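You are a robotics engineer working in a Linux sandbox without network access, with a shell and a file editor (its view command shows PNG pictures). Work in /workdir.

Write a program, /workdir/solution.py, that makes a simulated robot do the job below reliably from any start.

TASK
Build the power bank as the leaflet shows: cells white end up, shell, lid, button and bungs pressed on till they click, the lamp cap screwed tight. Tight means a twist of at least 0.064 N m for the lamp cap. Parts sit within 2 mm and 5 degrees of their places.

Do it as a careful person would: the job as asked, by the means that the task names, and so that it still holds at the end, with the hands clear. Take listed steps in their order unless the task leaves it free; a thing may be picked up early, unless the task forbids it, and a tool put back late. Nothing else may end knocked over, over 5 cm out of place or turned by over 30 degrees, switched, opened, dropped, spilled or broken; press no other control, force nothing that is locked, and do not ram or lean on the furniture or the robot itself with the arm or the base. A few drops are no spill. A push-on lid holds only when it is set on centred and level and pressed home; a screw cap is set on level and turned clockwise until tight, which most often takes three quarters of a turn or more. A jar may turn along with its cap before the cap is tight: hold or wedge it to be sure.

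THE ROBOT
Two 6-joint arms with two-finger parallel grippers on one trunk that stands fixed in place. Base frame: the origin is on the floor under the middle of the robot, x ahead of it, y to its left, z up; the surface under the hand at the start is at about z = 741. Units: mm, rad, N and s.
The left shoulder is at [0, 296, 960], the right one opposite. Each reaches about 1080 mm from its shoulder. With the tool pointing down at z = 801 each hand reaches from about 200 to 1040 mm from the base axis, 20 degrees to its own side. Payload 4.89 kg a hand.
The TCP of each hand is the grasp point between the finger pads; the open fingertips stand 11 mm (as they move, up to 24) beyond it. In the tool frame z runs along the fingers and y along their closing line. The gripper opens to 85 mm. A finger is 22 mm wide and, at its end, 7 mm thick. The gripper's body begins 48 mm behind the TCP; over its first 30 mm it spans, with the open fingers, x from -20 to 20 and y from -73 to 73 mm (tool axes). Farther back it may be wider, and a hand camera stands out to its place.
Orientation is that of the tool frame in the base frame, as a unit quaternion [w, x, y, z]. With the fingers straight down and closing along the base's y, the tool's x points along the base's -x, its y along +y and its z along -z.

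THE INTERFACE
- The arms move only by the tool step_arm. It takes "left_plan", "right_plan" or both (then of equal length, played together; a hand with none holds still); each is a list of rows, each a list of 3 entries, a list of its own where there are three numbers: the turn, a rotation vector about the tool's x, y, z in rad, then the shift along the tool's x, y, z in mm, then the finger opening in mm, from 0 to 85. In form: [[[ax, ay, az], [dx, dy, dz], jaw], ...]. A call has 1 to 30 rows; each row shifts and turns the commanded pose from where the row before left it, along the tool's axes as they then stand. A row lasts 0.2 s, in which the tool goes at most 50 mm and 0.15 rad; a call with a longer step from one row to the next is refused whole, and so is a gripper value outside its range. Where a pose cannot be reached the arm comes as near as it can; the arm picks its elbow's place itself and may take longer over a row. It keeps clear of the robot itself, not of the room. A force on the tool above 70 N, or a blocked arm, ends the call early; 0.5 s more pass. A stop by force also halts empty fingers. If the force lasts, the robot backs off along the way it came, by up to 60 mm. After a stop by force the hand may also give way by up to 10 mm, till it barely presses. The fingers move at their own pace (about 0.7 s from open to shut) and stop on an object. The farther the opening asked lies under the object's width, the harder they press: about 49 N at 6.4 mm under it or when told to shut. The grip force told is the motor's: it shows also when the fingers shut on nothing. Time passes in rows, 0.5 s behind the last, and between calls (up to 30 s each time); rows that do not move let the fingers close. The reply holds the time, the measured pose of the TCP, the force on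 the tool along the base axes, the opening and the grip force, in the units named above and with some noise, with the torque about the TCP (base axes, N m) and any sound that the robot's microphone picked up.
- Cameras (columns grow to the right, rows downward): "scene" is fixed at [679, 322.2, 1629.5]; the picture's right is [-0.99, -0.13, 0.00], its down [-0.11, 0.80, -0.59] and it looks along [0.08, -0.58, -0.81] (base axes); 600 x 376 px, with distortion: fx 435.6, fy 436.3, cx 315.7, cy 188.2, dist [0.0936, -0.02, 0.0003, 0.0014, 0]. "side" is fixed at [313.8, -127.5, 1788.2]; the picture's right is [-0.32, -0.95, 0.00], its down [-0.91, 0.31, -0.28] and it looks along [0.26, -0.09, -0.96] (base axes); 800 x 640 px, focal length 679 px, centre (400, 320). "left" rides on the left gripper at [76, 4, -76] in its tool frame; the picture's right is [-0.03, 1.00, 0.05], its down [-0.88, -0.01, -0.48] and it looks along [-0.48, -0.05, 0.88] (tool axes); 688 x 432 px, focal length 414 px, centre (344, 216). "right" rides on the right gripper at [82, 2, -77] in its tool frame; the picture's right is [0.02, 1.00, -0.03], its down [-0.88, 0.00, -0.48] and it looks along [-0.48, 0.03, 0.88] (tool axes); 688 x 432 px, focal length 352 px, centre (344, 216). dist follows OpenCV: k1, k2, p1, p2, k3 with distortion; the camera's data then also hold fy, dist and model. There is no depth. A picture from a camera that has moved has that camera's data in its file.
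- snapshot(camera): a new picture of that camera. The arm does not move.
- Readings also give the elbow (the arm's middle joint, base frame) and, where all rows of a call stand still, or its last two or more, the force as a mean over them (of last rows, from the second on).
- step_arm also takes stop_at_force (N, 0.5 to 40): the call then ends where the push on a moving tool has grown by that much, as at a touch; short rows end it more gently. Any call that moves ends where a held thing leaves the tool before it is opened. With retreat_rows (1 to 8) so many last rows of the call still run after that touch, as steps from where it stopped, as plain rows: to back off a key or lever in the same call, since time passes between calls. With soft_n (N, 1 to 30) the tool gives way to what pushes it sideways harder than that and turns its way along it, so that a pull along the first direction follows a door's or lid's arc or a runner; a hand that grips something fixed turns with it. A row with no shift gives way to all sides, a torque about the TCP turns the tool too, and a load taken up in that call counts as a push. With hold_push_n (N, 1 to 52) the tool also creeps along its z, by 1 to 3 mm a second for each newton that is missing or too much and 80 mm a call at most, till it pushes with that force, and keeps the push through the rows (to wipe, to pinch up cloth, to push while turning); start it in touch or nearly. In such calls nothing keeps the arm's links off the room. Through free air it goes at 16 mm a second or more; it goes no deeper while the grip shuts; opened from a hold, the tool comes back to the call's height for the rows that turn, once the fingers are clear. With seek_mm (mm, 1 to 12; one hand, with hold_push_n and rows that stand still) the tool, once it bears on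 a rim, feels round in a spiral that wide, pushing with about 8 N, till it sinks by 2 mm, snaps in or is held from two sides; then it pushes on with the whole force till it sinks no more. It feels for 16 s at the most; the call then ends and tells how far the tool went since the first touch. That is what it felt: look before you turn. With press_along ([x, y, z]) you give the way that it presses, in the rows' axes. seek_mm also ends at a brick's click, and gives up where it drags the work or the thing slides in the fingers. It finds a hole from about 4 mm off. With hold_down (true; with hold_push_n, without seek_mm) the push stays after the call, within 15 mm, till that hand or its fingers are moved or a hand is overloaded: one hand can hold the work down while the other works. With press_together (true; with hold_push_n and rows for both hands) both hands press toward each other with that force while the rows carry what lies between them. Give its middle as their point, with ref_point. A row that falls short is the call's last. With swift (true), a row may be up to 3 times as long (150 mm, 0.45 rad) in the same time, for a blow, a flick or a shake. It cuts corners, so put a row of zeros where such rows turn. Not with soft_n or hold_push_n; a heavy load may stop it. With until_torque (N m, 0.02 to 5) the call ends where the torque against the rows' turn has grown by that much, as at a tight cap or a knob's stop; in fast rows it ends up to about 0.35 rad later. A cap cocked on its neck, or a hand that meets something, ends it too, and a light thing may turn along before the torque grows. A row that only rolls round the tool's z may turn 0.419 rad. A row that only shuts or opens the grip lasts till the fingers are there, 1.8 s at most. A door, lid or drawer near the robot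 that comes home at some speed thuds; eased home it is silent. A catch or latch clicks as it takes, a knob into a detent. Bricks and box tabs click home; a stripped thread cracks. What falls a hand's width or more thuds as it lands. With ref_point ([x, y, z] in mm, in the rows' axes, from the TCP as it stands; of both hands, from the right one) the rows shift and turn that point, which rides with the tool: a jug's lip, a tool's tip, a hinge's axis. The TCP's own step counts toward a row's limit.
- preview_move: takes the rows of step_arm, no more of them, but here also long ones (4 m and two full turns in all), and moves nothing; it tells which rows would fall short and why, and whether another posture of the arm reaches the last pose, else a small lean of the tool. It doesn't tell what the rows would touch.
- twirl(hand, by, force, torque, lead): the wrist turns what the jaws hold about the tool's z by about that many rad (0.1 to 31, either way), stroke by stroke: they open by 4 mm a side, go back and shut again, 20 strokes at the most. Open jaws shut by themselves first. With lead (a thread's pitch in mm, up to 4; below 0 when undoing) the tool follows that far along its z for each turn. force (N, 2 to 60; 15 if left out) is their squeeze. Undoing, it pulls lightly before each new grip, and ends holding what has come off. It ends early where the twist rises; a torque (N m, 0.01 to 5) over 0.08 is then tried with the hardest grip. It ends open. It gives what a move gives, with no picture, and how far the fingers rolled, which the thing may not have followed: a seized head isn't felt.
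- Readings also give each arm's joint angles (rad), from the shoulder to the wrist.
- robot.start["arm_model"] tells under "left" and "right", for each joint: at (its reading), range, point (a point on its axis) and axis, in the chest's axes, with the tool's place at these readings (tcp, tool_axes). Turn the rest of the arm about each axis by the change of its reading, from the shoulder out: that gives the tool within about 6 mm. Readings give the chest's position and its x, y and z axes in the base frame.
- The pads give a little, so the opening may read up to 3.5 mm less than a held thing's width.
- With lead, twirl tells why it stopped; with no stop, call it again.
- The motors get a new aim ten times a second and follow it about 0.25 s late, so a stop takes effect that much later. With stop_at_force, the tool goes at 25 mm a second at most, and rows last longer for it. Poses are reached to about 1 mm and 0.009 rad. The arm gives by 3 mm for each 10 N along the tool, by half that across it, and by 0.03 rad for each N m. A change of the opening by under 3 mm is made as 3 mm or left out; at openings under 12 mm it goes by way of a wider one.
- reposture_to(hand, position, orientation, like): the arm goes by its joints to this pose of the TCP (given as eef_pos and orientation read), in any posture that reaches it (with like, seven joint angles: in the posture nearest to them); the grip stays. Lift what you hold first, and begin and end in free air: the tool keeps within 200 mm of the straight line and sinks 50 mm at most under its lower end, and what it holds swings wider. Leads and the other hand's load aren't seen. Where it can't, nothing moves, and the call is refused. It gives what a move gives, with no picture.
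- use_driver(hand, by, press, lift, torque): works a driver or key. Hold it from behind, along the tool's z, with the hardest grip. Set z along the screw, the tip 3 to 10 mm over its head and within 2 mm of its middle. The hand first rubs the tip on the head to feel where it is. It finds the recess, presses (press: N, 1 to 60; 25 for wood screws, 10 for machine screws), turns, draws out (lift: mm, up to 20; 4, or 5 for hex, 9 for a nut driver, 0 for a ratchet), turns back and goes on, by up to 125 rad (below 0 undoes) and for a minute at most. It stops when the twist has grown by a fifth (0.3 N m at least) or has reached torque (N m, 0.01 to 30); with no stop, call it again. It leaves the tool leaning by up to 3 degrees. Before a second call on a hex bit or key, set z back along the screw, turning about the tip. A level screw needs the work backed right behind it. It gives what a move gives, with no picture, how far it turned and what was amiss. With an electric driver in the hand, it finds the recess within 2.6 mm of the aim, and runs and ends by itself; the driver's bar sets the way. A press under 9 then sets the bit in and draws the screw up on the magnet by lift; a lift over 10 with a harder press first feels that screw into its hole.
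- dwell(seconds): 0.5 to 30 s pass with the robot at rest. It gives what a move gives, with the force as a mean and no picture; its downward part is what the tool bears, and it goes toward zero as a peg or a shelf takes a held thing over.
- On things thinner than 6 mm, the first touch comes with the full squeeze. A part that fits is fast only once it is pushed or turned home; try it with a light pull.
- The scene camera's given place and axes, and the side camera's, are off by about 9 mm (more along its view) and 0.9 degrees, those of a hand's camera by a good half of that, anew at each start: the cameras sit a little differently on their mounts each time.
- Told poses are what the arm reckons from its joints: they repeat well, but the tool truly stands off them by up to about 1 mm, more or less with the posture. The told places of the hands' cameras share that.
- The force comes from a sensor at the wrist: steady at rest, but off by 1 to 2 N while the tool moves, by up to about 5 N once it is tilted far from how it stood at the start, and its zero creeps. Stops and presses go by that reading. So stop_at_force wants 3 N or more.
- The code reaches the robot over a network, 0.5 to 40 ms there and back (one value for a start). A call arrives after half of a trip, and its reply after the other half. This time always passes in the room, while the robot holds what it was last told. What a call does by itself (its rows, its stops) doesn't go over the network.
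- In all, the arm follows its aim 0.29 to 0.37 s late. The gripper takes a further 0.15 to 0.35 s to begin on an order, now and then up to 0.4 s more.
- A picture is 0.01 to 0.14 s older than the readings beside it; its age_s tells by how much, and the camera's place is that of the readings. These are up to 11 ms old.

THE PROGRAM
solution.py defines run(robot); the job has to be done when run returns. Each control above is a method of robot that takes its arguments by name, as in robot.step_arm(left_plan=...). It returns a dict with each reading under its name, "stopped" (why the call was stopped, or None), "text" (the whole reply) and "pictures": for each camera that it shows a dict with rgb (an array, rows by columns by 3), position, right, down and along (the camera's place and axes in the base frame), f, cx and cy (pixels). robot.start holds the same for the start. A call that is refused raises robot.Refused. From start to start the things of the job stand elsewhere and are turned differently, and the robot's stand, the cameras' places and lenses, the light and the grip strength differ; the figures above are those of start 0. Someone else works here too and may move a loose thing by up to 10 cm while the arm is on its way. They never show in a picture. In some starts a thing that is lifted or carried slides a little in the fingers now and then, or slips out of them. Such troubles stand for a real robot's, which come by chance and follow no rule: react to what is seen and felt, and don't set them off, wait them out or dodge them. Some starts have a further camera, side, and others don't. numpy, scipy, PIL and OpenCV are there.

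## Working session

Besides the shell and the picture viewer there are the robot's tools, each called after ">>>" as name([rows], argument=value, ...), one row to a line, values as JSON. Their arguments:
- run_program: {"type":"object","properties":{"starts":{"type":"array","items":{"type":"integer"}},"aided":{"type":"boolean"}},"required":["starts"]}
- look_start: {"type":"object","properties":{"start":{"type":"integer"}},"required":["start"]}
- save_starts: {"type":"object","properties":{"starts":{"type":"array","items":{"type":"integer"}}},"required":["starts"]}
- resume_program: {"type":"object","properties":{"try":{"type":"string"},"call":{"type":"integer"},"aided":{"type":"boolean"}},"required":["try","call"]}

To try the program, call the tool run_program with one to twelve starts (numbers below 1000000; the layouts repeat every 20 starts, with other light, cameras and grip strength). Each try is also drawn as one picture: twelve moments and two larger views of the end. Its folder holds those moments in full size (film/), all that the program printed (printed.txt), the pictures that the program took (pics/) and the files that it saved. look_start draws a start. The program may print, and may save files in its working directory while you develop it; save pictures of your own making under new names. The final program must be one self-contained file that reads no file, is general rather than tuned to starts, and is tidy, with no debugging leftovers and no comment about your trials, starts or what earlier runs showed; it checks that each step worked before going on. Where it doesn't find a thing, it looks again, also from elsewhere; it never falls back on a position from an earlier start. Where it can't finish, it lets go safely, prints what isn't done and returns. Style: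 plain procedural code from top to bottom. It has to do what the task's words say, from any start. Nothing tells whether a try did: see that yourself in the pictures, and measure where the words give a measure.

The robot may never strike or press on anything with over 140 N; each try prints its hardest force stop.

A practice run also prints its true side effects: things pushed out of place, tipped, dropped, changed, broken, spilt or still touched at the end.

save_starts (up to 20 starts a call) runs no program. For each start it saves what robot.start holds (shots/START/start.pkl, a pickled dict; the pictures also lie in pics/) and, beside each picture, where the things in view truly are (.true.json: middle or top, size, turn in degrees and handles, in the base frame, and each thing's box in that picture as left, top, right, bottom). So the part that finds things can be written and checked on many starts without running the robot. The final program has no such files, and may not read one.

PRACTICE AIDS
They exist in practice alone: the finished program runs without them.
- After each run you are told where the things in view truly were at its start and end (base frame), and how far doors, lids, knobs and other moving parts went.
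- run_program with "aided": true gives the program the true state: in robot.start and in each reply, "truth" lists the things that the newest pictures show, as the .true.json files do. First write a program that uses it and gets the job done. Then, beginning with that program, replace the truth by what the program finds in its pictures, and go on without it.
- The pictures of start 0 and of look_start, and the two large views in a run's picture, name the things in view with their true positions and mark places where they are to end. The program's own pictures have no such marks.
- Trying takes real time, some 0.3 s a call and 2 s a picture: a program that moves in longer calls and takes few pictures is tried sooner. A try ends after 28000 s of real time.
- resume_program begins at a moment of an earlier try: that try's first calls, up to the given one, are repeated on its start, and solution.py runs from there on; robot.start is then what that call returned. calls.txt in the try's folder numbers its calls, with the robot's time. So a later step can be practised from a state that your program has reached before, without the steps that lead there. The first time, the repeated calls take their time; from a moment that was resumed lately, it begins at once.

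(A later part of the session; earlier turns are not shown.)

```bash
cd /workdir/dev; ls -la . src; wc -l src/*.py
```

```text
.:
total 23688
drwxr-xr-x 4 agent agent    4096 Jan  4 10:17 .
drwxr-xr-x 7 agent agent    4096 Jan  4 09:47 ..
-rw-r--r-- 1 agent agent     733 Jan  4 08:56 b1.py
-rw-r--r-- 1 agent agent     932 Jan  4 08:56 b2.py
-rw-r--r-- 1 agent agent     226 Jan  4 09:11 b3.py
-rw-r--r-- 1 agent agent    1056 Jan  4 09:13 b4.py
-rw-r--r-- 1 agent agent     677 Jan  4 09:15 b5.py
-rw-r--r-- 1 agent agent     910 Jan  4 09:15 b6.py
-rw-r--r-- 1 agent agent    1212 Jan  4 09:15 b7.py
-rw-r--r-- 1 agent agent     634 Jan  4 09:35 b8.py
-rwxr-xr-x 1 agent agent     189 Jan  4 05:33 build.sh
-rw-r--r-- 1 agent agent    2412 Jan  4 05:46 c1.py
-rw-r--r-- 1 agent agent    1346 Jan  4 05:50 c2.py
-rw-r--r-- 1 agent agent    1710 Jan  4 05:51 c3.py
-rw-r--r-- 1 agent agent    1118 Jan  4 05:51 c4.py
-rw-r--r-- 1 agent agent     927 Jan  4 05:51 c5.py
-rw-r--r-- 1 agent agent     479 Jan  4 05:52 c6.py
-rw-r--r-- 1 agent agent     467 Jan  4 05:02 cal1.pkl
-rw-r--r-- 1 agent agent    3127 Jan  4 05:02 cv.py
-rw-r--r-- 1 agent agent    1636 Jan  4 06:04 d1.py
-rw-r--r-- 1 agent agent     895 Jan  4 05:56 d2.py
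-rw-r--r-- 1 agent agent     967 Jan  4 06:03 d3.py
-rw-r--r-- 1 agent agent     339 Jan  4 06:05 d4.py
-rw-r--r-- 1 agent agent   18271 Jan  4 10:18 e1.py
-rw-r--r-- 1 agent agent     346 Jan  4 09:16 ed.py
-rw-r--r-- 1 agent agent    2937 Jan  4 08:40 hook.py
-rw-r--r-- 1 agent agent    1682 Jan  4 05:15 k1.py
-rw-r--r-- 1 agent agent     885 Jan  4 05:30 k2.py
-rw-r--r-- 1 agent agent     747 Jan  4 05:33 k3.py
-rw-r--r-- 1 agent agent    1969 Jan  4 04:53 lib0.py
-rw-r--r-- 1 agent agent    2011 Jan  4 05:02 m1.py
-rw-r--r-- 1 agent agent    2201 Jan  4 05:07 m2.py
-rw-r--r-- 1 agent agent    2102 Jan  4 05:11 m3.py
-rw-r--r-- 1 agent agent    1673 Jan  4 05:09 mats.pkl
-rw-r--r-- 1 agent agent     721 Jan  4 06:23 mk_things.py
-rw-r--r-- 1 agent agent     249 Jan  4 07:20 mkresume.py
-rw-r--r-- 1 agent agent    3631 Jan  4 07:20 off.py
-rw-r--r-- 1 agent agent    1153 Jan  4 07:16 p1.py
-rw-r--r-- 1 agent agent    1374 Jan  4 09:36 p2.py
-rw-r--r-- 1 agent agent    1211 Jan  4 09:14 p3.py
-rw-r--r-- 1 agent agent    1099 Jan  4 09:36 p4.py
-rw-r--r-- 1 agent agent     785 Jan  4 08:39 q.py
-rw-r--r-- 1 agent agent   36948 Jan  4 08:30 resume.py
-rw-r--r-- 1 agent agent 1946416 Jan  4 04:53 scene_0.png
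-rw-r--r-- 1 agent agent 2006868 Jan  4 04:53 scene_12.png
-rw-r--r-- 1 agent agent  619450 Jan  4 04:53 scene_18.png
-rw-r--r-- 1 agent agent 2081740 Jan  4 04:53 scene_6.png
-rw-r--r-- 1 agent agent     692 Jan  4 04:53 sheet.py
-rw-r--r-- 1 agent agent     246 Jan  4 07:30 show.py
-rw-r--r-- 1 agent agent 2904110 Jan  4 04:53 side_0.png
-rw-r--r-- 1 agent agent 2803971 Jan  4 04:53 side_12.png
-rw-r--r-- 1 agent agent 3243744 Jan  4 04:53 side_16.png
-rw-r--r-- 1 agent agent 2989968 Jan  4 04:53 side_4.png
-rw-r--r-- 1 agent agent 2948914 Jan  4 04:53 side_8.png
drwxr-xr-x 2 agent agent    4096 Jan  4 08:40 src
drwxr-xr-x 2 agent agent    4096 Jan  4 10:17 src_028
-rw-r--r-- 1 agent agent     877 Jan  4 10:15 st.py
-rw-r--r-- 1 agent agent    2986 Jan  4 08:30 t1.py
-rw-r--r-- 1 agent agent    1996 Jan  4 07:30 t2.py
-rw-r--r-- 1 agent agent    2197 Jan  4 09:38 t3.py
-rw-r--r-- 1 agent agent    1566 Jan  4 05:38 t_gather.py
-rw-r--r-- 1 agent agent     748 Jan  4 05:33 t_survey.py
-rw-r--r-- 1 agent agent  208138 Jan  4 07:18 things.pkl
-rw-r--r-- 1 agent agent     737 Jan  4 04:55 tile.py
-rw-r--r-- 1 agent agent   49668 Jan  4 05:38 truth.pkl
-rw-r--r-- 1 agent agent     230 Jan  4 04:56 truth.py
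-rw-r--r-- 1 agent agent  366686 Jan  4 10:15 v.png
-rw-r--r-- 1 agent agent 1768617 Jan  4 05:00 v2.png
-rw-r--r-- 1 agent agent     843 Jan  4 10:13 w.py
-rw-r--r-- 1 agent agent     503 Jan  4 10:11 z.py

src:
total 104
drwxr-xr-x 2 agent agent  4096 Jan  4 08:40 .
drwxr-xr-x 4 agent agent  4096 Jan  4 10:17 ..
-rw-r--r-- 1 agent agent  2480 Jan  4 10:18 a_base.py
-rw-r--r-- 1 agent agent  9191 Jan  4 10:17 b_parts.py
-rw-r--r-- 1 agent agent  6364 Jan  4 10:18 c_arm.py
-rw-r--r-- 1 agent agent  6450 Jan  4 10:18 d_move.py
-rw-r--r-- 1 agent agent 11404 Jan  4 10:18 e_see.py
-rw-r--r-- 1 agent agent  5544 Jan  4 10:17 f_setup.py
-rw-r--r-- 1 agent agent 20058 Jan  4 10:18 g_find.py
-rw-r--r-- 1 agent agent  4332 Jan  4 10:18 h_grasp.py
-rw-r--r-- 1 agent agent  7037 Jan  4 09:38 i_carry.py
-rw-r--r-- 1 agent agent  6787 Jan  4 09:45 j_build.py
  103 src/a_base.py
  149 src/b_parts.py
  132 src/c_arm.py
  149 src/d_move.py
  225 src/e_see.py
  113 src/f_setup.py
  406 src/g_find.py
   82 src/h_grasp.py
  143 src/i_carry.py
  167 src/j_build.py
 1669 total
```

```bash
cd /workdir/dev; cat src/a_*.py src/b_*.py
```

```text
"""Builds the power bank on the cell holder that sits in the jig.

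Poses are 4 x 4 matrices in mm. The sizes of parts are nominal and grow with the
kit's scale, which is measured on the holder. A part's origin is the middle of
its foot. The bench frame lies on the table under the holder, x to the right and
y away from the robot.
"""
import re

import cv2
import numpy as np
from scipy.optimize import least_squares, minimize
from scipy.spatial.transform import Rotation

STATE = {}


class Trouble(Exception):
    """A step did not go as it should, and may be tried again."""


class Astray(Trouble):
    """A part has to be looked for anew, from the point where it was last."""

    def __init__(self, kind, point, why):
        super().__init__(f"the {kind} {why}")
        self.kind, self.point = kind, point


class Stuck(Exception):
    """The job cannot be finished."""


# ---------------------------------------------------------------- geometry

def shift(x, y, z):
    pose = np.eye(4)
    pose[:3, 3] = x, y, z
    return pose


def spin(x, y, z):
    pose = np.eye(4)
    pose[:3, :3] = cv2.Rodrigues(np.array([x, y, z], float))[0]
    return pose


def invert(pose):
    back = np.eye(4)
    back[:3, :3] = pose[:3, :3].T
    back[:3, 3] = -pose[:3, 3] @ pose[:3, :3]
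    return back


def apply(pose, points):
    return np.asarray(points, float) @ pose[:3, :3].T + pose[:3, 3]


def rotation_vector(pose):
    return Rotation.from_matrix(pose[:3, :3]).as_rotvec()


def yaw_of(pose):
    return np.arctan2(pose[1, 0], pose[0, 0])


def tilt_of(pose):
    return np.arccos(np.clip(pose[2, 2], -1, 1))


def upright(point, yaw):
    return shift(*point) @ spin(0, 0, yaw)


def length(vector):
    return np.linalg.norm(vector, axis=-1)


def unit(vector):
    return vector / np.maximum(length(vector), 1e-9)[..., None]


def box(size_x, size_y, low, high, x=0.0, y=0.0):
    return np.array([[x + i * size_x, y + j * size_y, z]
                     for z in (low, high) for i, j in ((-.5, -.5), (.5, -.5), (.5, .5), (-.5, .5))])


def rectangle(size_x, size_y, z, x=0.0, y=0.0):
    return box(size_x, size_y, z, z, x, y)[:4]


def circle(radius, z, x=0.0, y=0.0):
    angles = np.arange(24) * np.pi / 12
    return np.stack([x + radius * np.cos(angles), y + radius * np.sin(angles), np.full(24, float(z))], 1)


def drum(radius, low, high, x=0.0, y=0.0):
    return np.vstack([circle(radius, low, x, y), circle(radius, high, x, y)])


DOWN = spin(0, np.pi, 0)


# ---------------------------------------------------------------- the parts

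def loop(points, colour, sign=1, **more):
    """A convex outline; sign tells whether its inside is higher (1) or lower (-1) in that channel."""
    return {"points": points, "channel": colour, "sign": sign, **more}


def solid(size_x, size_y, low, high, x=0.0, y=0.0, radius=0.0):
    """An upright block with rounded corners."""
    return x, y, (low + high) / 2, size_x / 2, size_y / 2, (high - low) / 2, radius


def post(radius, low, high, x=0.0, y=0.0):
    return solid(2 * radius, 2 * radius, low, high, x, y, radius)


STEEP, FLAT = (0, -.2, .25), (.5, .75, -.45, 1.0)      # tilts of the tool; those above 0 lift the camera


def hold(width, low, high, points=((0, 0),), yaws=(0,), tilts=STEEP + FLAT[:2], asides=(0,), cost=0, **more):
    """Places for the pads, which reach down to low on faces that end at high.

    spare: how much wider the fingers open; squeeze: how much narrower they shut;
    fetch: it serves only to bring the part nearer; frame: the part is turned by this first.
    """
    return [{"width": width, "low": low, "high": high, "point": point, "yaw": yaw, "tilt": tilt, "aside": aside,
             "cost": cost + 8 * abs(tilt) + 0.1 * abs(aside), "spare": 12, "squeeze": 20, "fetch": False,
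             "frame": np.eye(4), **more} for point in points for yaw in yaws for tilt in tilts for aside in asides]


CELL_GRID = [(x, y) for x in (-37.5, -12.5, 12.5, 37.5) for y in (-13, 13)]
CELLS_X = -17.25        # the middle of the cells on the holder, whose origin is level with its sockets' floors
HOLDER_TOP = 12.1
NECK_X = -42.2          # the lamp's neck on the lid
STANDING = np.eye(4)
ON_END, ON_SIDE = spin(0, np.pi / 2, 0), spin(-np.pi / 2, 0, 0)
BOTH_WAYS, ACROSS, ALL_ROUND = (0, np.pi), (np.pi / 2, -np.pi / 2), np.arange(24) * np.pi / 12
CARDS = ("divider", "board")
PORTS = [loop(rectangle(5, 12, 73, 0, y), "grey", -1, round=1) for y in (-12, 12)]
SLANTS = (-1.1, -.9, -.7, .7, .9, 1.1)

# count: how many the power bank takes; hull: the body as it shows; solids: the room it takes up;
# turns: the turns that leave it the same; colour: its paint; coat: the painted bodies, if not the hull;
# sought: the ways of lying in which the paint finds it at a glance; rests: how it may be laid on the table;
# loops: the outlines that show on it as it stands; held: those that show elsewhere, if they differ;
# ends: a bright and a dark place that tell its ends apart, and the way they face; holds: where to take it.
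PARTS = {
    "holder": {
        "count": 1, "hull": box(135.6, 50, 0, HOLDER_TOP), "turns": (0,),
        "solids": [solid(135.6, 50, 0, HOLDER_TOP), solid(156, 74, -12, 4), solid(200, 22, -12, -2)],
        "loops": [loop(circle(6.05, 0, x + CELLS_X, y), "grey", well=(HOLDER_TOP, 8.6)) for x, y in CELL_GRID]},
    "shell": {
        "count": 1, "hull": box(141, 55, 0, 80), "turns": BOTH_WAYS,
        "colour": "teal", "sought": [STANDING, ON_SIDE], "rests": [STANDING, ON_SIDE],
        "solids": [solid(141, 2, 0, 80, 0, y) for y in (-26.5, 26.5)] + [solid(2, 55, 0, 80, x) for x in (-69.5, 69.5)],
        "loops": [loop(box(141, 55, 0, 80), "teal")],
        "holds": hold(55, 60, 80)
        + [way for rim, frame in ((80, STANDING), (0, DOWN)) for depth, cost in ((22, 0), (13, 4))
           for way in hold(2, rim - depth, rim, [(69.5, 0)], ACROSS, SLANTS, (0, -5, 5), cost,
                           spare=16, fetch=True, frame=frame)]
        + [way for side in (-1, 1) for way in hold(80, 5, 27.5, [(x, 40 * side) for x in (0, -40, 40)], BOTH_WAYS,
                                                   fetch=True, frame=spin(-side * np.pi / 2, 0, 0))]
        + hold(55, 60, 80, [(-45, 0), (45, 0)], cost=3, fetch=True)},
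    "lid": {
        "count": 1, "hull": box(141, 55.5, 6, 11.5), "turns": (0,), "rests": [STANDING],
        "solids": [solid(141, 55.5, 0, 11.5), post(8.5, 11, 17, NECK_X), post(2.5, 11, 17, 4.5)],
        "loops": [loop(box(141, 55.5, 6, 11.5), "grey", -1, round=4), loop(circle(8.45, 17, NECK_X), "grey")],
        "holds": hold(55, 6, 11.5, yaws=BOTH_WAYS) + hold(55, 4, 11.5, [(-40, 0), (40, 0)], BOTH_WAYS, cost=3, fetch=True)},
    "spacer": {
        "count": 1, "hull": box(99.2, 49.3, 0, 10), "turns": BOTH_WAYS, "rests": [STANDING],
        "solids": [solid(99.2, 49.3, 0, 10), post(2, 10, 16, -25), post(2, 10, 16, 25)],
        "loops": [loop(circle(5.45, 10, x, y), "grey", -1) for x, y in CELL_GRID],
        "held": [loop(circle(5.45, 10, x, y), "grey", 0) for x, y in CELL_GRID]
        + [loop(box(99, 49, 0, 10), "grey", 0, round=4)],
        "holds": hold(49, 2.5, 10) + hold(49, 2.5, 10, [(-30, 0), (30, 0)], cost=3, fetch=True)},
    "plate": {
        "count": 1, "hull": box(91.3, 39.7, 0, 1.7), "turns": BOTH_WAYS,
        "colour": "orange", "sought": [STANDING], "rests": [STANDING],
        "solids": [solid(91.3, 39.7, 0, 1.7), solid(21.6, 13.7, 0, 10)],
        "loops": [loop(box(91.3, 39.7, 0, 1.7), "warm", round=4), loop(box(21.6, 13.7, 2, 9.9), "lemon", round=2)],
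        "holds": hold(14, 3.8, 10) + hold(21.8, 3.8, 10, yaws=ACROSS[:1], cost=2)},
    "cell": {
        "count": 8, "hull": drum(9, 0, 65), "turns": ALL_ROUND, "colour": "purple", "rests": [STANDING, ON_END],
        "solids": [post(9, 0, 65)],
        "loops": [loop(drum(9, 0.5, 64), "purple"), loop(circle(7.15, 64), "grey")],
        "ends": (circle(5.4, 64), circle(1.2, 64.5), 1),
        "holds": hold(18, 46, 64, asides=(0, -5.5, 5.5), spare=9)
        + hold(18, 26, 40, tilts=(0,), cost=5, spare=9, fetch=True)
        + hold(65, -5, 5, [(0, 32.5)], BOTH_WAYS, asides=(0, -6, 6), cost=5, fetch=True, frame=ON_SIDE)},
    "divider": {
        "count": 1, "hull": box(1.8, 42, 0, 62), "turns": BOTH_WAYS,
        "colour": "red", "sought": [STANDING], "rests": [ON_END],
        "solids": [solid(1.8, 42, 0, 62)],
        "loops": [loop(box(1.8, 42, 0, 62), "red")],
        "holds": hold(42, 42, 62, asides=(0, -4, 4), squeeze=2.5)
        + hold(42, 10, 30, tilts=(0,), cost=5, squeeze=2.5, fetch=True)},
    "board": {
        "count": 1, "hull": box(7, 42, 0, 73), "turns": BOTH_WAYS,
        "colour": "green", "coat": [box(1.6, 41.6, 0, 66)], "rests": [ON_END],
        "solids": [solid(7, 42, 0, 73)],
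        "loops": PORTS, "held": PORTS + [loop(box(1.6, 41.6, 0, 66), "green", round=2)],
        "ends": (box(0, 24, 63, 65), box(0, 24, 1, 3), 0),
        "holds": hold(41.6, 46, 66) + hold(41.6, 10, 30, tilts=(0,), cost=5, fetch=True)},
    "cap": {
        "count": 1, "hull": drum(14, 0, 11), "turns": ALL_ROUND, "rests": [STANDING],
        "solids": [post(14, 0, 15)],
        "loops": [loop(circle(13.9, 11), "grey")],
        "held": [loop(drum(13.9, 0, 11), "grey", 0), loop(circle(13.9, 11), "grey", 0)],
        "holds": hold(27.7, 3.5, 11, tilts=(0,)) + hold(27.7, 2.5, 11, tilts=STEEP + FLAT, fetch=True)},
    "button": {
        "count": 1, "hull": drum(7.15, 0, 9.6), "turns": ALL_ROUND,
        "colour": "orange", "sought": [STANDING], "rests": [STANDING, ON_END],
        "solids": [post(7.15, 0, 9.6)],
        "loops": [loop(drum(7.15, 0, 9.6), "warm")],
        "ends": (circle(5.4, 0), circle(1, 0), -1),
        "holds": hold(14.8, 3, 9.6, tilts=STEEP) + hold(14.8, 2, 7.6, tilts=STEEP + FLAT, asides=(0, -5, 5), fetch=True)},
    "bung": {
        "count": 2, "hull": box(12, 18, 4, 12), "turns": BOTH_WAYS,
        "colour": "yellow", "coat": [box(11.6, 17.4, 4, 12), box(6, 13, 0, 4)],
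        "sought": [STANDING], "rests": [STANDING, ON_END, ON_SIDE],
        "solids": [solid(12, 18, 0, 12)],
        "loops": [loop(box(11.6, 17.4, 4.3, 11.8), "warm", round=2)],
        "holds": hold(11.4, 6.5, 12, yaws=ACROSS[:1], tilts=STEEP, asides=(0, -3, 3))
        + [way for width, yaw, cost in ((11.4, np.pi / 2, 0), (17.4, 0, 0), (19.8, .58, 5), (19.8, -.58, 5))
           for way in hold(width, 4, 12, yaws=(yaw,), tilts=STEEP + FLAT, cost=cost, fetch=True)]},
}


def step(kind, base, place, entry, seated, push, finish=None):
    """A part's place on its base; how far above it the part can first touch, and lies when it has gone in;
    the force that guides it in; how it is made fast."""
    return {"kind": kind, "base": base, "place": place, "entry": entry, "seated": seated, "push": push, "finish": finish}


PROBES = ((0, 0), (0, 0), (0, 1), (0, -1), (1, 0), (-1, 0), (0, 0), (1, 1), (-1, -1), (1, -1), (-1, 1), (2.2, 0), (-2.2, 0),
          (0, 2.2), (0, -2.2))
STEPS = [step("cell", "holder", (x + CELLS_X, y, 0), HOLDER_TOP, 4, 10) for x, y in CELL_GRID] + [
    step("divider", "holder", (38, 0, 0), HOLDER_TOP, 4, 5),
    step("board", "holder", (56, 0, 0), HOLDER_TOP, 4, 8),
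    step("spacer", "holder", (CELLS_X, 0, 57), 8, 2.5, 8),
    step("plate", "spacer", (0, 0, 10), 6, 2.5, 6),
    step("shell", "holder", (0, 0, 0), 74, 4, 10, "click"),
    step("lid", "shell", (0, 0, 74), 6, 3.5, 8, "click"),
    step("button", "lid", (4.5, 0, 12), 4.5, 2.8, 4, "click"),
    step("cap", "lid", (NECK_X, 0, 15.5), 1.5, 1, 3, "screw"),
    step("bung", "lid", (55.6, -12, 7.7), 4, 6, 4, "click"),
    step("bung", "lid", (55.6, 12, 7.7), 4, 6, 4, "click")]
```

```bash
cd /workdir/dev; cat src/c_*.py src/d_*.py src/e_*.py
```

```text
# ---------------------------------------------------------------- the arms and the room

OTHER = {"left": "right", "right": "left"}
WALL_X = 440            # the side wall in the bench frame
WALL_Y = 400            # the back wall
FRONT_Y = -380          # the table's front edge
EASEL = shift(0, 175, 0) @ spin(1.12, 0, 0)     # a plane just before the leaflets of this job and the next
PADS = np.array([[0, -15, 20], [0, 15, 20], [0, 0, -20]])       # points by which two poses of the hand are compared
TRUNK_X = 150           # the front of the robot's trunk in the base frame
ROLL_LIMIT = 2.97
TRANSIT = 135           # height over the table at which the empty hand travels
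CARRY = 42              # least height of a load, which is carried low in case it should fall
LOOK_BACK = 60          # how far behind its place the hand stops for a close look


def read_arm(start, hand):
    """The arm's link lengths and its camera's mount, from the robot's own data."""
    model = start["arm_model"][hand]
    chest = told_pose(start, hand)[:3, 3] - model["tcp"]
    points = np.array(model["point"]) + chest
    across, link = np.array(model["axis"][1]), np.array(model["axis"][5])
    tool = shift(*(np.array(model["tcp"]) + chest))
    tool[:3, :3] = np.array(model["tool_axes"]).T

    def span(i, j):
        return length(np.cross(points[j] - points[i], across))

    return {"base": points[0], "upper": span(1, 3), "fore": span(3, 4),
            "offset": (points[5] - points[0]) @ across, "link": abs((points[6] - points[5]) @ link),
            "hand": (tool[:3, 3] - points[5]) @ tool[:3, 2], "aim": tool, "sent": tool, "trim": np.eye(4), "jaw": 85.0,
            "mount": invert(tool) @ camera_pose(start["pictures"][hand]), "error": np.eye(4), "load": None, "shy": 0}


def told_pose(reply, hand):
    w, x, y, z = reply[hand + "_orientation"]
    pose = shift(*reply[hand + "_eef_pos"])
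    pose[:3, :3] = Rotation.from_quat([x, y, z, w]).as_matrix()
    return pose


def wrist_axes(hand, point, along):
    """The wrist's centre, the arm plane's two level axes and the direction of the wrist link."""
    arm = STATE[hand]
    wrist = point - arm["hand"] * along
    out = wrist - arm["base"]
    heading = np.arctan2(out[1], out[0]) - np.arcsin(np.clip(arm["offset"] / length(out[:2]), -1, 1))
    ahead = np.array([np.cos(heading), np.sin(heading), 0])
    across = np.array([-ahead[1], ahead[0], 0])
    return wrist, ahead, across, unit(np.cross(along, across))


def roll_of(hand, pose):
    link = wrist_axes(hand, pose[:3, 3], pose[:3, 2])[3]
    return np.arctan2(link @ pose[:3, 1], -link @ pose[:3, 0])


def rolled_pose(hand, point, along, roll):
    link = wrist_axes(hand, point, along)[3]
    x = -np.cos(roll) * link - np.sin(roll) * np.cross(along, link)
    pose = shift(*point)
    pose[:3, :3] = np.stack([x, np.cross(along, x), along], 1)
    return pose


def arm_balls(hand, pose):
    """Balls (x, y, z, radius) that wrap the arm, and the reach in mm that it has to spare."""
    arm = STATE[hand]
    wrist, ahead, across, link = wrist_axes(hand, pose[:3, 3], pose[:3, 2])
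    inward = across * np.sign(arm["offset"])
    end = wrist - arm["link"] * link - arm["offset"] * across
    reach = length(end - arm["base"])
    way = (end - arm["base"]) / reach
    part = min((reach ** 2 + arm["upper"] ** 2 - arm["fore"] ** 2) / (2 * reach), arm["upper"])
    elbow = arm["base"] + part * way + np.sqrt(max(arm["upper"] ** 2 - part ** 2, 0)) * np.cross(way, across)
    balls = [[*(elbow + t * (end - elbow)), 48] for t in (.2, .4, .6, .8)]
    balls += [[*(elbow + t * inward), 62] for t in (7, 140)]
    balls += [[*(end + t * inward), 48] for t in (-8, 65, 134)]
    balls += [[*(wrist + t * pose[:3, 2]), 48] for t in (-15, 45, 100)]
    return np.array(balls), min(arm["upper"] + arm["fore"] - reach, reach - 200)


def tip_depth(jaw):
    """How far the fingertips stand beyond the TCP at this opening."""
    return np.sqrt(57.15 ** 2 - (jaw / 2 - 5.4) ** 2) - 32.5


def hand_balls(jaw):
    """Balls in the tool frame that wrap the fingers, the gripper's body and the camera."""
    tip, half = tip_depth(jaw), jaw / 2
    balls = [[0, 0, -88, 40], [0, 0, -120, 42], [92, 0, -95, 34], [55, 0, -110, 16]]
    for side in (-1, 1):
        balls += [[x, side * (half + 3.5), tip - z, 3.5] for x in (-7.5, 0, 7.5) for z in (3.5, 14, 25)]
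        balls += [[0, side * (half + 7), tip - 22, 8], [0, side * (half + 12), tip - 42, 13],
                  [0, side * (half / 2 + 31), -62, 21], [0, side * (half / 2 + 4), tip - 58, 19]]
    return np.array(balls, float)


def moved_balls(pose, balls):
    return np.column_stack([apply(pose, balls[:, :3]), balls[:, 3]])


def note_parked(hand):
    """Notes the room that an arm takes up while the other one works."""
    pose = STATE[hand]["aim"]
    STATE[hand]["parked"] = np.vstack([arm_balls(hand, pose)[0], moved_balls(pose, hand_balls(85.0))])


def box_gap(balls, pose, low, high):
    """The least distance from the balls to a box given by its corners in its own frame."""
    local = apply(invert(pose), balls[:, :3])
    outside = np.maximum(np.array(low) - local, local - np.array(high))
    return (length(np.maximum(outside, 0)) + np.minimum(outside.max(1), 0) - balls[:, 3]).min()


def room_gap(hand, pose, jaw, load=None):
    """The clearance in mm of arm, hand and load from the room and the robot; below 0 if out of reach."""
    links, spare = arm_balls(hand, pose)
    if spare < 6 or abs(roll_of(hand, pose)) > ROLL_LIMIT or pose[2, 2] > -0.39:
        return -100.0
    gripper = moved_balls(pose, hand_balls(jaw))
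    parked = STATE[OTHER[hand]]["parked"]
    balls = np.vstack([links, gripper] + ([] if load is None else [moved_balls(pose, load)]))
    gaps = [(length(a[:, None, :3] - b[:, :3]) - a[:, 3:] - b[:, 3]).min() - margin
            for a, b, margin in ((balls, parked, 25), (gripper, links[:9], 10))]
    gaps += [(links[:, 2] - links[:, 3]).min() - STATE["table"] - 80, (balls[6:, 0] - balls[6:, 3]).min() - TRUNK_X]
    if "bench" in STATE:
        local = moved_balls(invert(STATE["bench"]), balls)
        gaps += [(WALL_X - local[:, 0] - local[:, 3]).min(), (WALL_Y - local[:, 1] - local[:, 3]).min(),
                 box_gap(balls, *STATE["leaflet"]), box_gap(local, EASEL, (-1000, 0, -150), (-490, 330, 0))]
    return min(gaps)


# ---------------------------------------------------------------- moving

def told(hand):
    return told_pose(STATE["reply"], hand)


def opening(hand):
    return STATE["reply"][hand + "_opening"]


def listen(reply):
    STATE["sounds"] += re.findall("snap|click|pop", str(reply.get("heard")))
    return reply


def resync(hand):
    """Takes the pose that the arm was stopped at as the one it is told to keep."""
    arm, pose = STATE[hand], told(hand)
    if length(rotation_vector(invert(pose) @ arm["aim"])) < 0.012:
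        pose[:3, :3] = arm["aim"][:3, :3]
    arm.update(aim=pose, sent=pose, trim=np.eye(4))


def follow(hand, poses, jaw=None, **options):
    """Plays the poses as rows. Tells whether a stop ended them."""
    arm = STATE[hand]
    if jaw is not None:
        arm["jaw"] = float(np.clip(jaw, 0, 85))
    for first in range(0, len(poses), 30):
        rows = []
        for pose in poses[first:first + 30]:
            move = invert(arm["sent"]) @ pose @ arm["trim"]
            rows.append([rotation_vector(move).tolist(), move[:3, 3].tolist(), arm["jaw"]])
            arm.update(aim=pose, sent=pose @ arm["trim"])
        STATE["reply"] = listen(STATE["robot"].step_arm(**{hand + "_plan": rows}, **options))
        stopped = bool(STATE["reply"]["stopped"])
        if stopped or "hold_push_n" in options:
            resync(hand)
        if arm["load"] and opening(hand) < arm["load"]["least"]:
            load, arm["load"] = arm["load"], None
            raise Astray(load["kind"], told(hand)[:3, 3], "slipped out of the fingers")
        if stopped:
            return True
    return False


def line(hand, start, end, stride=45.0):
    """Poses on the straight way between two, turning so that the wrist stays within its range."""
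    rolls = roll_of(hand, start), roll_of(hand, end)
    count = max(1, int(np.ceil(length(end[:3, 3] - start[:3, 3]) / stride)))
    while count < 200:
        poses = []
        for t in np.arange(1, count) / count:
            between = (1 - t) * start + t * end
            poses.append(rolled_pose(hand, between[:3, 3], unit(between[:3, 2]), (1 - t) * rolls[0] + t * rolls[1]))
        poses.append(end)
        steepest = max(length(rotation_vector(invert(a) @ b)) for a, b in zip([start] + poses, poses))
        if steepest < 0.14:
            return poses
        count = int(count * steepest / 0.135) + 1
    raise Trouble(f"the {hand} wrist cannot turn that way")


def glide(hand, goal, stride=45.0, jaw=None, **options):
    return follow(hand, line(hand, STATE[hand]["aim"], goal, stride), jaw, **options)


def settle(hand, goal, stride=45.0):
    """Goes to a pose and makes up for what the arm misses it by, also in the moves that follow."""
    arm = STATE[hand]
    point = arm["load"]["grip"][:3, 3] if arm["load"] else np.zeros(3)
    stopped = glide(hand, goal, stride)
    for _ in range(7):
        miss = apply(goal, point) - apply(told(hand), point)
        if stopped or length(miss[:2]) < 0.33 and abs(miss[2]) < 0.8:
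            break
        arm["trim"] = invert(goal) @ shift(*0.7 * miss) @ goal @ arm["trim"]
        stopped = follow(hand, [goal])


def set_jaw(hand, jaw):
    follow(hand, [STATE[hand]["aim"]], jaw)


def load_balls(hand):
    load = STATE[hand]["load"]
    return None if load is None else moved_balls(load["grip"], load["balls"])


def raised(pose, jaw, load=None):
    """The pose lifted till the empty hand passes over everything, or a load over what stands near."""
    balls = moved_balls(pose, hand_balls(jaw) if load is None else np.vstack([hand_balls(jaw), load]))
    floor = np.full(len(balls), STATE["table"] + (TRANSIT if load is None else CARRY))
    for thing in [] if load is None else STATE["things"]:
        hull, middle = hull_of(thing["kind"], thing["pose"]), middle_of(thing["kind"], thing["pose"])
        apart = length(balls[:, :2] - middle[:2]) - balls[:, 3] - length((hull - middle)[:, :2]).max()
        floor = np.maximum(floor, hull[:, 2].max() + 30 - 1.5 * np.maximum(apart - 25, 0))
    return shift(0, 0, max(0, (floor + balls[:, 3] - balls[:, 2]).max())) @ pose


def route(hand, goal, jaw):
    """A way up, across and down that keeps clear of the room."""
    start, load = STATE[hand]["aim"], load_balls(hand)
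    first, last = raised(start, jaw, load), raised(goal, jaw, load)
    stride, sag = (45, 0) if load is None else (25, 200)
    ends = [(pose[:3, 2], roll_of(hand, pose)) for pose in (first, last)]
    level = np.array([0, 0, -1.0]), (ends[0][1] + ends[1][1]) / 2
    hubs = [[]]
    if "bench" in STATE:
        for point in apply(STATE["bench"], [(0, -150, 260), (100, -50, 280), (-150, -150, 260), (-300, -150, 300)]):
            hubs += [[rolled_pose(hand, point, *turn) for turn in turns] for turns in ([level], [ends[0], level, ends[1]])]
    least = min(2.0, room_gap(hand, first, jaw, load), room_gap(hand, last, jaw, load)) - 2
    for hub in hubs:
        stops = [first] + hub + [last]
        across = [pose for a, b in zip(stops, stops[1:]) for pose in line(hand, a, b, stride)]
        across = [raised(shift(0, 0, -sag) @ pose, jaw, load) for pose in across]
        if all(room_gap(hand, pose, jaw, load) >= least for pose in across):
            stops = [start, first, first] + across + [last, goal, goal]
            return [pose for a, b in zip(stops, stops[1:]) for pose in line(hand, a, b, stride + 1)]
    raise Trouble(f"no free way for the {hand} hand")


def travel(hand, goal, jaw=None):
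    """Takes the hand over the things to a pose in free air."""
    STATE[hand]["trim"] = np.eye(4)
    for _ in range(2):
        if follow(hand, route(hand, goal, STATE[hand]["jaw"] if jaw is None else jaw), jaw):
            STATE["knocks"] += 1
            raise (Trouble if STATE["knocks"] < 2 else Stuck)(f"the {hand} arm met something on its way")
        miss = invert(goal) @ told(hand)
        if length(miss[:3, 3]) < 3 and length(rotation_vector(miss)) < 0.025:
            return
        resync(hand)
    raise Trouble(f"the {hand} hand did not get to its place")


def park(hand):
    side = 1 if hand == "left" else -1
    point = np.array([370, 450 if hand == "left" else -170, 1230.0])
    if length(STATE[hand]["aim"][:3, 3] - point) > 20:
        travel(hand, rolled_pose(hand, point, np.array([0, 0, -1.0]), side * -0.2), 85)
    note_parked(hand)


def take_turn(hand):
    """Gets the other arm out of this one's way."""
    park(OTHER[hand])


# ---------------------------------------------------------------- pictures

CHANNELS = {"grey": (.33, .34, .33), "purple": (.5, -1, .5), "warm": (.7, .3, -1), "lemon": (-.6, 1.3, -.7),
            "red": (1, -.7, -.3), "teal": (-1.1, .8, .3), "green": (-.9, 1.5, -.6)}
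PAINTS = {"purple": (245, 295, .3), "red": (-25, 24, .4), "orange": (0, 40, .4), "yellow": (39, 66, .5),
          "green": (85, 170, .17), "teal": (150, 204, .38)}       # least and greatest hue, least saturation


def camera_pose(picture):
    pose = shift(*picture["position"])
    pose[:3, :3] = Rotation.from_matrix(np.array([picture["right"], picture["down"], picture["along"]]).T).as_matrix()
    return pose


def snap(hand):
    picture = listen(STATE["robot"].snapshot(camera=hand))["pictures"][hand]
    return prepared({"hand": hand, "rgb": picture["rgb"], "told": camera_pose(picture), "f": picture["f"],
                     "centre": np.array([picture["cx"] - .5, picture["cy"] - .5]), "jaw": opening(hand)})


def prepared(view):
    """Masks the hand's own fingers and takes out the colour cast, which their grey shows."""
    arm, tool = STATE[view["hand"]], tool_at(view)
    tip, half = tip_depth(view["jaw"]), view["jaw"] / 2
    pads, free = None, np.zeros(view["rgb"].shape[:2], np.uint8)
    free[2:-2, 2:-2] = 1
    for side in (-1, 1):
        pads = paint(view, apply(tool, box(16, 3, tip - 34, tip - 12, 0, side * (half + 3.5))), pads)
        pad = box(23.5, 9, tip - 40, tip, 0, side * (half + 3.9))
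        link = np.vstack([box(20, 12, tip - 9, tip - 6, 0, side * (half + 8)),
                          box(26, 24, tip - 50, tip - 38, 0, side * (half + 11))])
        knuckle = np.vstack([box(34, 22, tip - 52, tip - 42, 0, side * (half + 11)),
                             box(40, 60, -66, -50, 0, side * 45)])
        for body in (pad, link, knuckle):
            paint(view, apply(tool, body), free, 0)
    white = arm.setdefault("white", view["rgb"][pads > 0].mean(0))
    return {**view, "rgb": view["rgb"] * np.float32(white.mean() / white), "free": free}


def eye(view):
    return view["told"] @ STATE[view["hand"]]["error"]


def tool_at(view):
    return view["told"] @ invert(STATE[view["hand"]]["mount"])


def project(view, points, camera=None):
    local = apply(invert(eye(view) if camera is None else camera), points)
    return local[..., :2] / np.maximum(local[..., 2:], 1) * view["f"] + view["centre"]


def on_level(view, pixels, z):
    flat = (np.asarray(pixels, float) - view["centre"]) / view["f"]
    camera = eye(view)
    way = np.concatenate([flat, np.ones(flat.shape[:-1] + (1,))], -1) @ camera[:3, :3].T
    return camera[:3, 3] + way * (z - camera[2, 3]) / np.minimum(way[..., 2:], -0.05)


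def sample(image, pixels, how=cv2.INTER_LINEAR):
    grid = np.asarray(pixels, np.float32)
    flat = grid.reshape(-1, 1, 2) if grid.ndim < 3 else grid
    return cv2.remap(image, flat, None, how).reshape(grid.shape[:-1] + image.shape[2:])


def shows(view, points):
    """Which of the points lie in the picture and clear of the fingers."""
    return sample(view["free"], project(view, points), cv2.INTER_NEAREST) > 0


def channel(view, name):
    if name not in view:
        view[name] = cv2.GaussianBlur(view["rgb"] @ np.float32(CHANNELS[name]), (0, 0), 0.7)
    return view[name]


def silhouette(view, points):
    return cv2.convexHull(np.clip(project(view, points), -5000, 5000).astype(np.float32))


def paint(view, points, mask=None, value=1):
    """Fills the outline of a convex body in a mask."""
    mask = np.zeros(view["rgb"].shape[:2], np.uint8) if mask is None else mask
    return cv2.fillConvexPoly(mask, np.round(silhouette(view, points) * 8).astype(np.int32), value, shift=3)


def painted(view, colour):
    """The mask of the pixels that have this colour."""
    if "paints" not in view:
        hue, saturation, value = cv2.split(cv2.cvtColor(cv2.GaussianBlur(view["rgb"], (0, 0), 0.7), cv2.COLOR_RGB2HSV))
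        masks = {name: ((hue - low) % 360 < high - low) & (saturation > least) & (saturation * value > 9)
                 for name, (low, high, least) in PAINTS.items()}
        masks["green"] &= value < 0.8 * np.median(value)
        view["paints"] = {name: mask & (view["free"] > 0) for name, mask in masks.items()}
    return view["paints"][colour]


def spots(view, z, radius, sign):
    """The places on a level where bright (sign 1) or dark (sign -1) round spots show, the clearest first."""
    corner = on_level(view, view["centre"], z) - [450, 450, 0]
    square = rectangle(100, 100, 0, 450, 450)
    warp = cv2.getPerspectiveTransform(np.float32(project(view, corner + square)), np.float32(square[:, :2]))
    image = cv2.warpPerspective(np.log(channel(view, "grey") + 25), warp, (900, 900), borderMode=cv2.BORDER_REPLICATE)
    disc = np.float32(np.clip(radius + 0.5 - np.hypot(*np.mgrid[-24:25, -24:25]), 0, 1))
    kernel = disc - cv2.GaussianBlur(disc, (0, 0), 2.2)
    strength = cv2.filter2D(image, -1, sign * kernel / kernel[kernel > 0].sum())
    strength *= cv2.warpPerspective(view["free"], warp, (900, 900))
    rows, columns = np.nonzero((strength >= cv2.dilate(strength, np.ones((15, 15)))) & (strength > 0.06))
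    return corner + np.stack([columns, rows, 0 * rows], 1)[np.argsort(-strength[rows, columns])[:120]]


def grids(points, sizes):
    """The places (pose, scale, count) where points form the two rows of four of the cells, best first."""
    flat = points[:, 0] + 1j * points[:, 1]
    model = np.array([complex(x, y) for x, y in CELL_GRID])
    apart = np.abs(flat[:, None] - flat)
    found = []
    for i, j in zip(*np.nonzero((apart > 75 * sizes[0]) & (apart < 75 * sizes[1]))):
        miss = np.abs((flat[i] + (model - model[0]) * (flat[j] - flat[i]) / 75)[:, None] - flat)
        hit = miss.min(1) < 3.5
        if hit.sum() >= 6:
            turn, middle = np.polyfit(model[hit], flat[miss.argmin(1)[hit]], 1)
            found.append((upright([middle.real, middle.imag, points[0, 2]], np.angle(turn)), abs(turn),
                          hit.sum() - miss.min(1)[hit].mean() / 4))
    return sorted(found, key=lambda item: -item[2])


def outline_samples(view, camera, pose, size, loops):
    """Points on a part's outlines with their outward directions in the picture, loop by loop."""
    source = apply(invert(pose), camera[:3, 3]) / size
    for loop in loops:
        corners = loop["points"]
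        if np.ptp(corners[:, 2]) == 0 and source[2] < corners[0, 2] + 0.15 * length(source):
            continue
        pixels = project(view, apply(pose, corners * size), camera).astype(np.float32)
        order = cv2.convexHull(pixels, returnPoints=False).ravel()
        points, normals = [], []
        for i, j in zip(order, np.roll(order, -1)):
            span = length(corners[j] - corners[i])
            trim = min(loop.get("round", 0) / span, 0.4)
            count = int(np.clip(max(span / 2.5, length(pixels[j] - pixels[i]) / 5), 1, 24))
            t = trim + (1 - 2 * trim) * (np.arange(count)[:, None] + .5) / count
            points += list(corners[i] * (1 - t) + corners[j] * t)
            normals += [unit((pixels[j] - pixels[i])[::-1] * [1, -1])] * count
        points, normals = np.array(points), np.array(normals)
        seen = sample(view["free"], project(view, apply(pose, points * size), camera), cv2.INTER_NEAREST) > 0
        if "well" in loop:
            depth, radius = loop["well"]
            mouth = points + (source - points) * depth / (source[2] - points[:, 2:])
            seen &= length((mouth - corners.mean(0))[:, :2]) < radius
        if seen.any():
            yield points[seen], normals[seen], loop


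def signed(fall, sign):
    return sign * fall if sign else np.abs(fall)


def edge_points(image, pixels, normals, sign, reach):
    """The steepest fall (sign 1), rise (sign -1) or either (sign 0) of the image along each outward normal."""
    steps = np.arange(-reach - 1, reach + 1.01, 0.25)
    profile = sample(image, pixels[:, None] + steps[:, None] * normals[:, None], cv2.INTER_CUBIC)
    slope = signed(profile[:, :-4] - profile[:, 4:], sign)
    best = np.clip(slope.argmax(1), 1, slope.shape[1] - 2)
    before, peak, after = (slope[np.arange(len(best)), best + k] for k in (-1, 0, 1))
    offset = steps[best + 2] + 0.125 * np.clip((before - after) / np.minimum(before - 2 * peak + after, -1e-6), -2, 2)
    return pixels + offset[:, None] * normals, (np.abs(offset) < reach) & (peak > 3.5)


def fit(views, loops, pose, axes, spread, reaches=(6, 3, 2)):
    """Moves a part till its outlines lie on the pictures' edges.

    spread gives the uncertainty of the shift and the turn in the frame axes, then,
    if wanted, of the scale and of the camera's shift and turn; 0 holds a value fixed.
    Returns the pose, the share of the outline that was met, the scale and the camera's error.
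    """
    spread = np.r_[spread, np.zeros(13 - len(spread))]

    def unpack(free):
        x = np.zeros(13)
        x[spread > 0] = free * spread[spread > 0]
        return (axes @ shift(*x[:3]) @ spin(*x[3:6]) @ invert(axes) @ pose, STATE["scale"] * (1 + x[6]),
                shift(*x[7:10]) @ spin(*x[10:]))

    def misses(free):
        place, size, off = unpack(free)
        return np.concatenate([((project(view, apply(place, points * size), camera @ off) - edges) * normals).sum(1)
                               for view, camera, points, edges, normals in matches])

    free = np.zeros((spread > 0).sum())
    for reach in reaches:
        place, size, off = unpack(free)
        matches, total = [], 0
        for view in views:
            camera, found = eye(view) @ off, []
            for points, normals, loop in outline_samples(view, camera, place, size, loops):
                pixels = project(view, apply(place, points * size), camera)
                edges, good = edge_points(channel(view, loop["channel"]), pixels, normals, loop["sign"], reach)
                found.append((points[good], edges[good], normals[good]))
                total += len(points)
            if found:
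                matches.append((view, eye(view), *map(np.concatenate, zip(*found))))
        if sum(len(match[2]) for match in matches) < max(8, total / 5):
            return pose, 0.0, STATE["scale"], np.eye(4)
        soft = max(0.5, reach / 4)
        free = least_squares(lambda x: np.r_[soft * np.arcsinh(misses(x) / soft), 0.6 * x], free,
                             loss="soft_l1", f_scale=2 * soft, max_nfev=12, xtol=1e-3).x
    place, size, off = unpack(free)
    return place, (np.abs(misses(free)) < 1).sum() / total, size, off


def ranked(views, loops, poses):
    """Poses that look much alike, sorted by how well their outlines meet the pictures' edges."""
    poses = np.array(poses)
    scores = np.zeros(len(poses))
    for view in views:
        for points, normals, loop in outline_samples(view, eye(view), poses[len(poses) // 2], STATE["scale"], loops):
            pixels = project(view, np.einsum("pij,nj->pni", poses[:, :3, :3], points * STATE["scale"])
                             + poses[:, None, :3, 3])
            image = channel(view, loop["channel"])
            fall = signed(sample(image, pixels - 2 * normals) - sample(image, pixels + 2 * normals), loop["sign"])
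            scores += (np.clip(fall, -10, 25) * sample(view["free"], pixels, cv2.INTER_NEAREST)).sum(1)
    return poses[np.argsort(-scores)]
```

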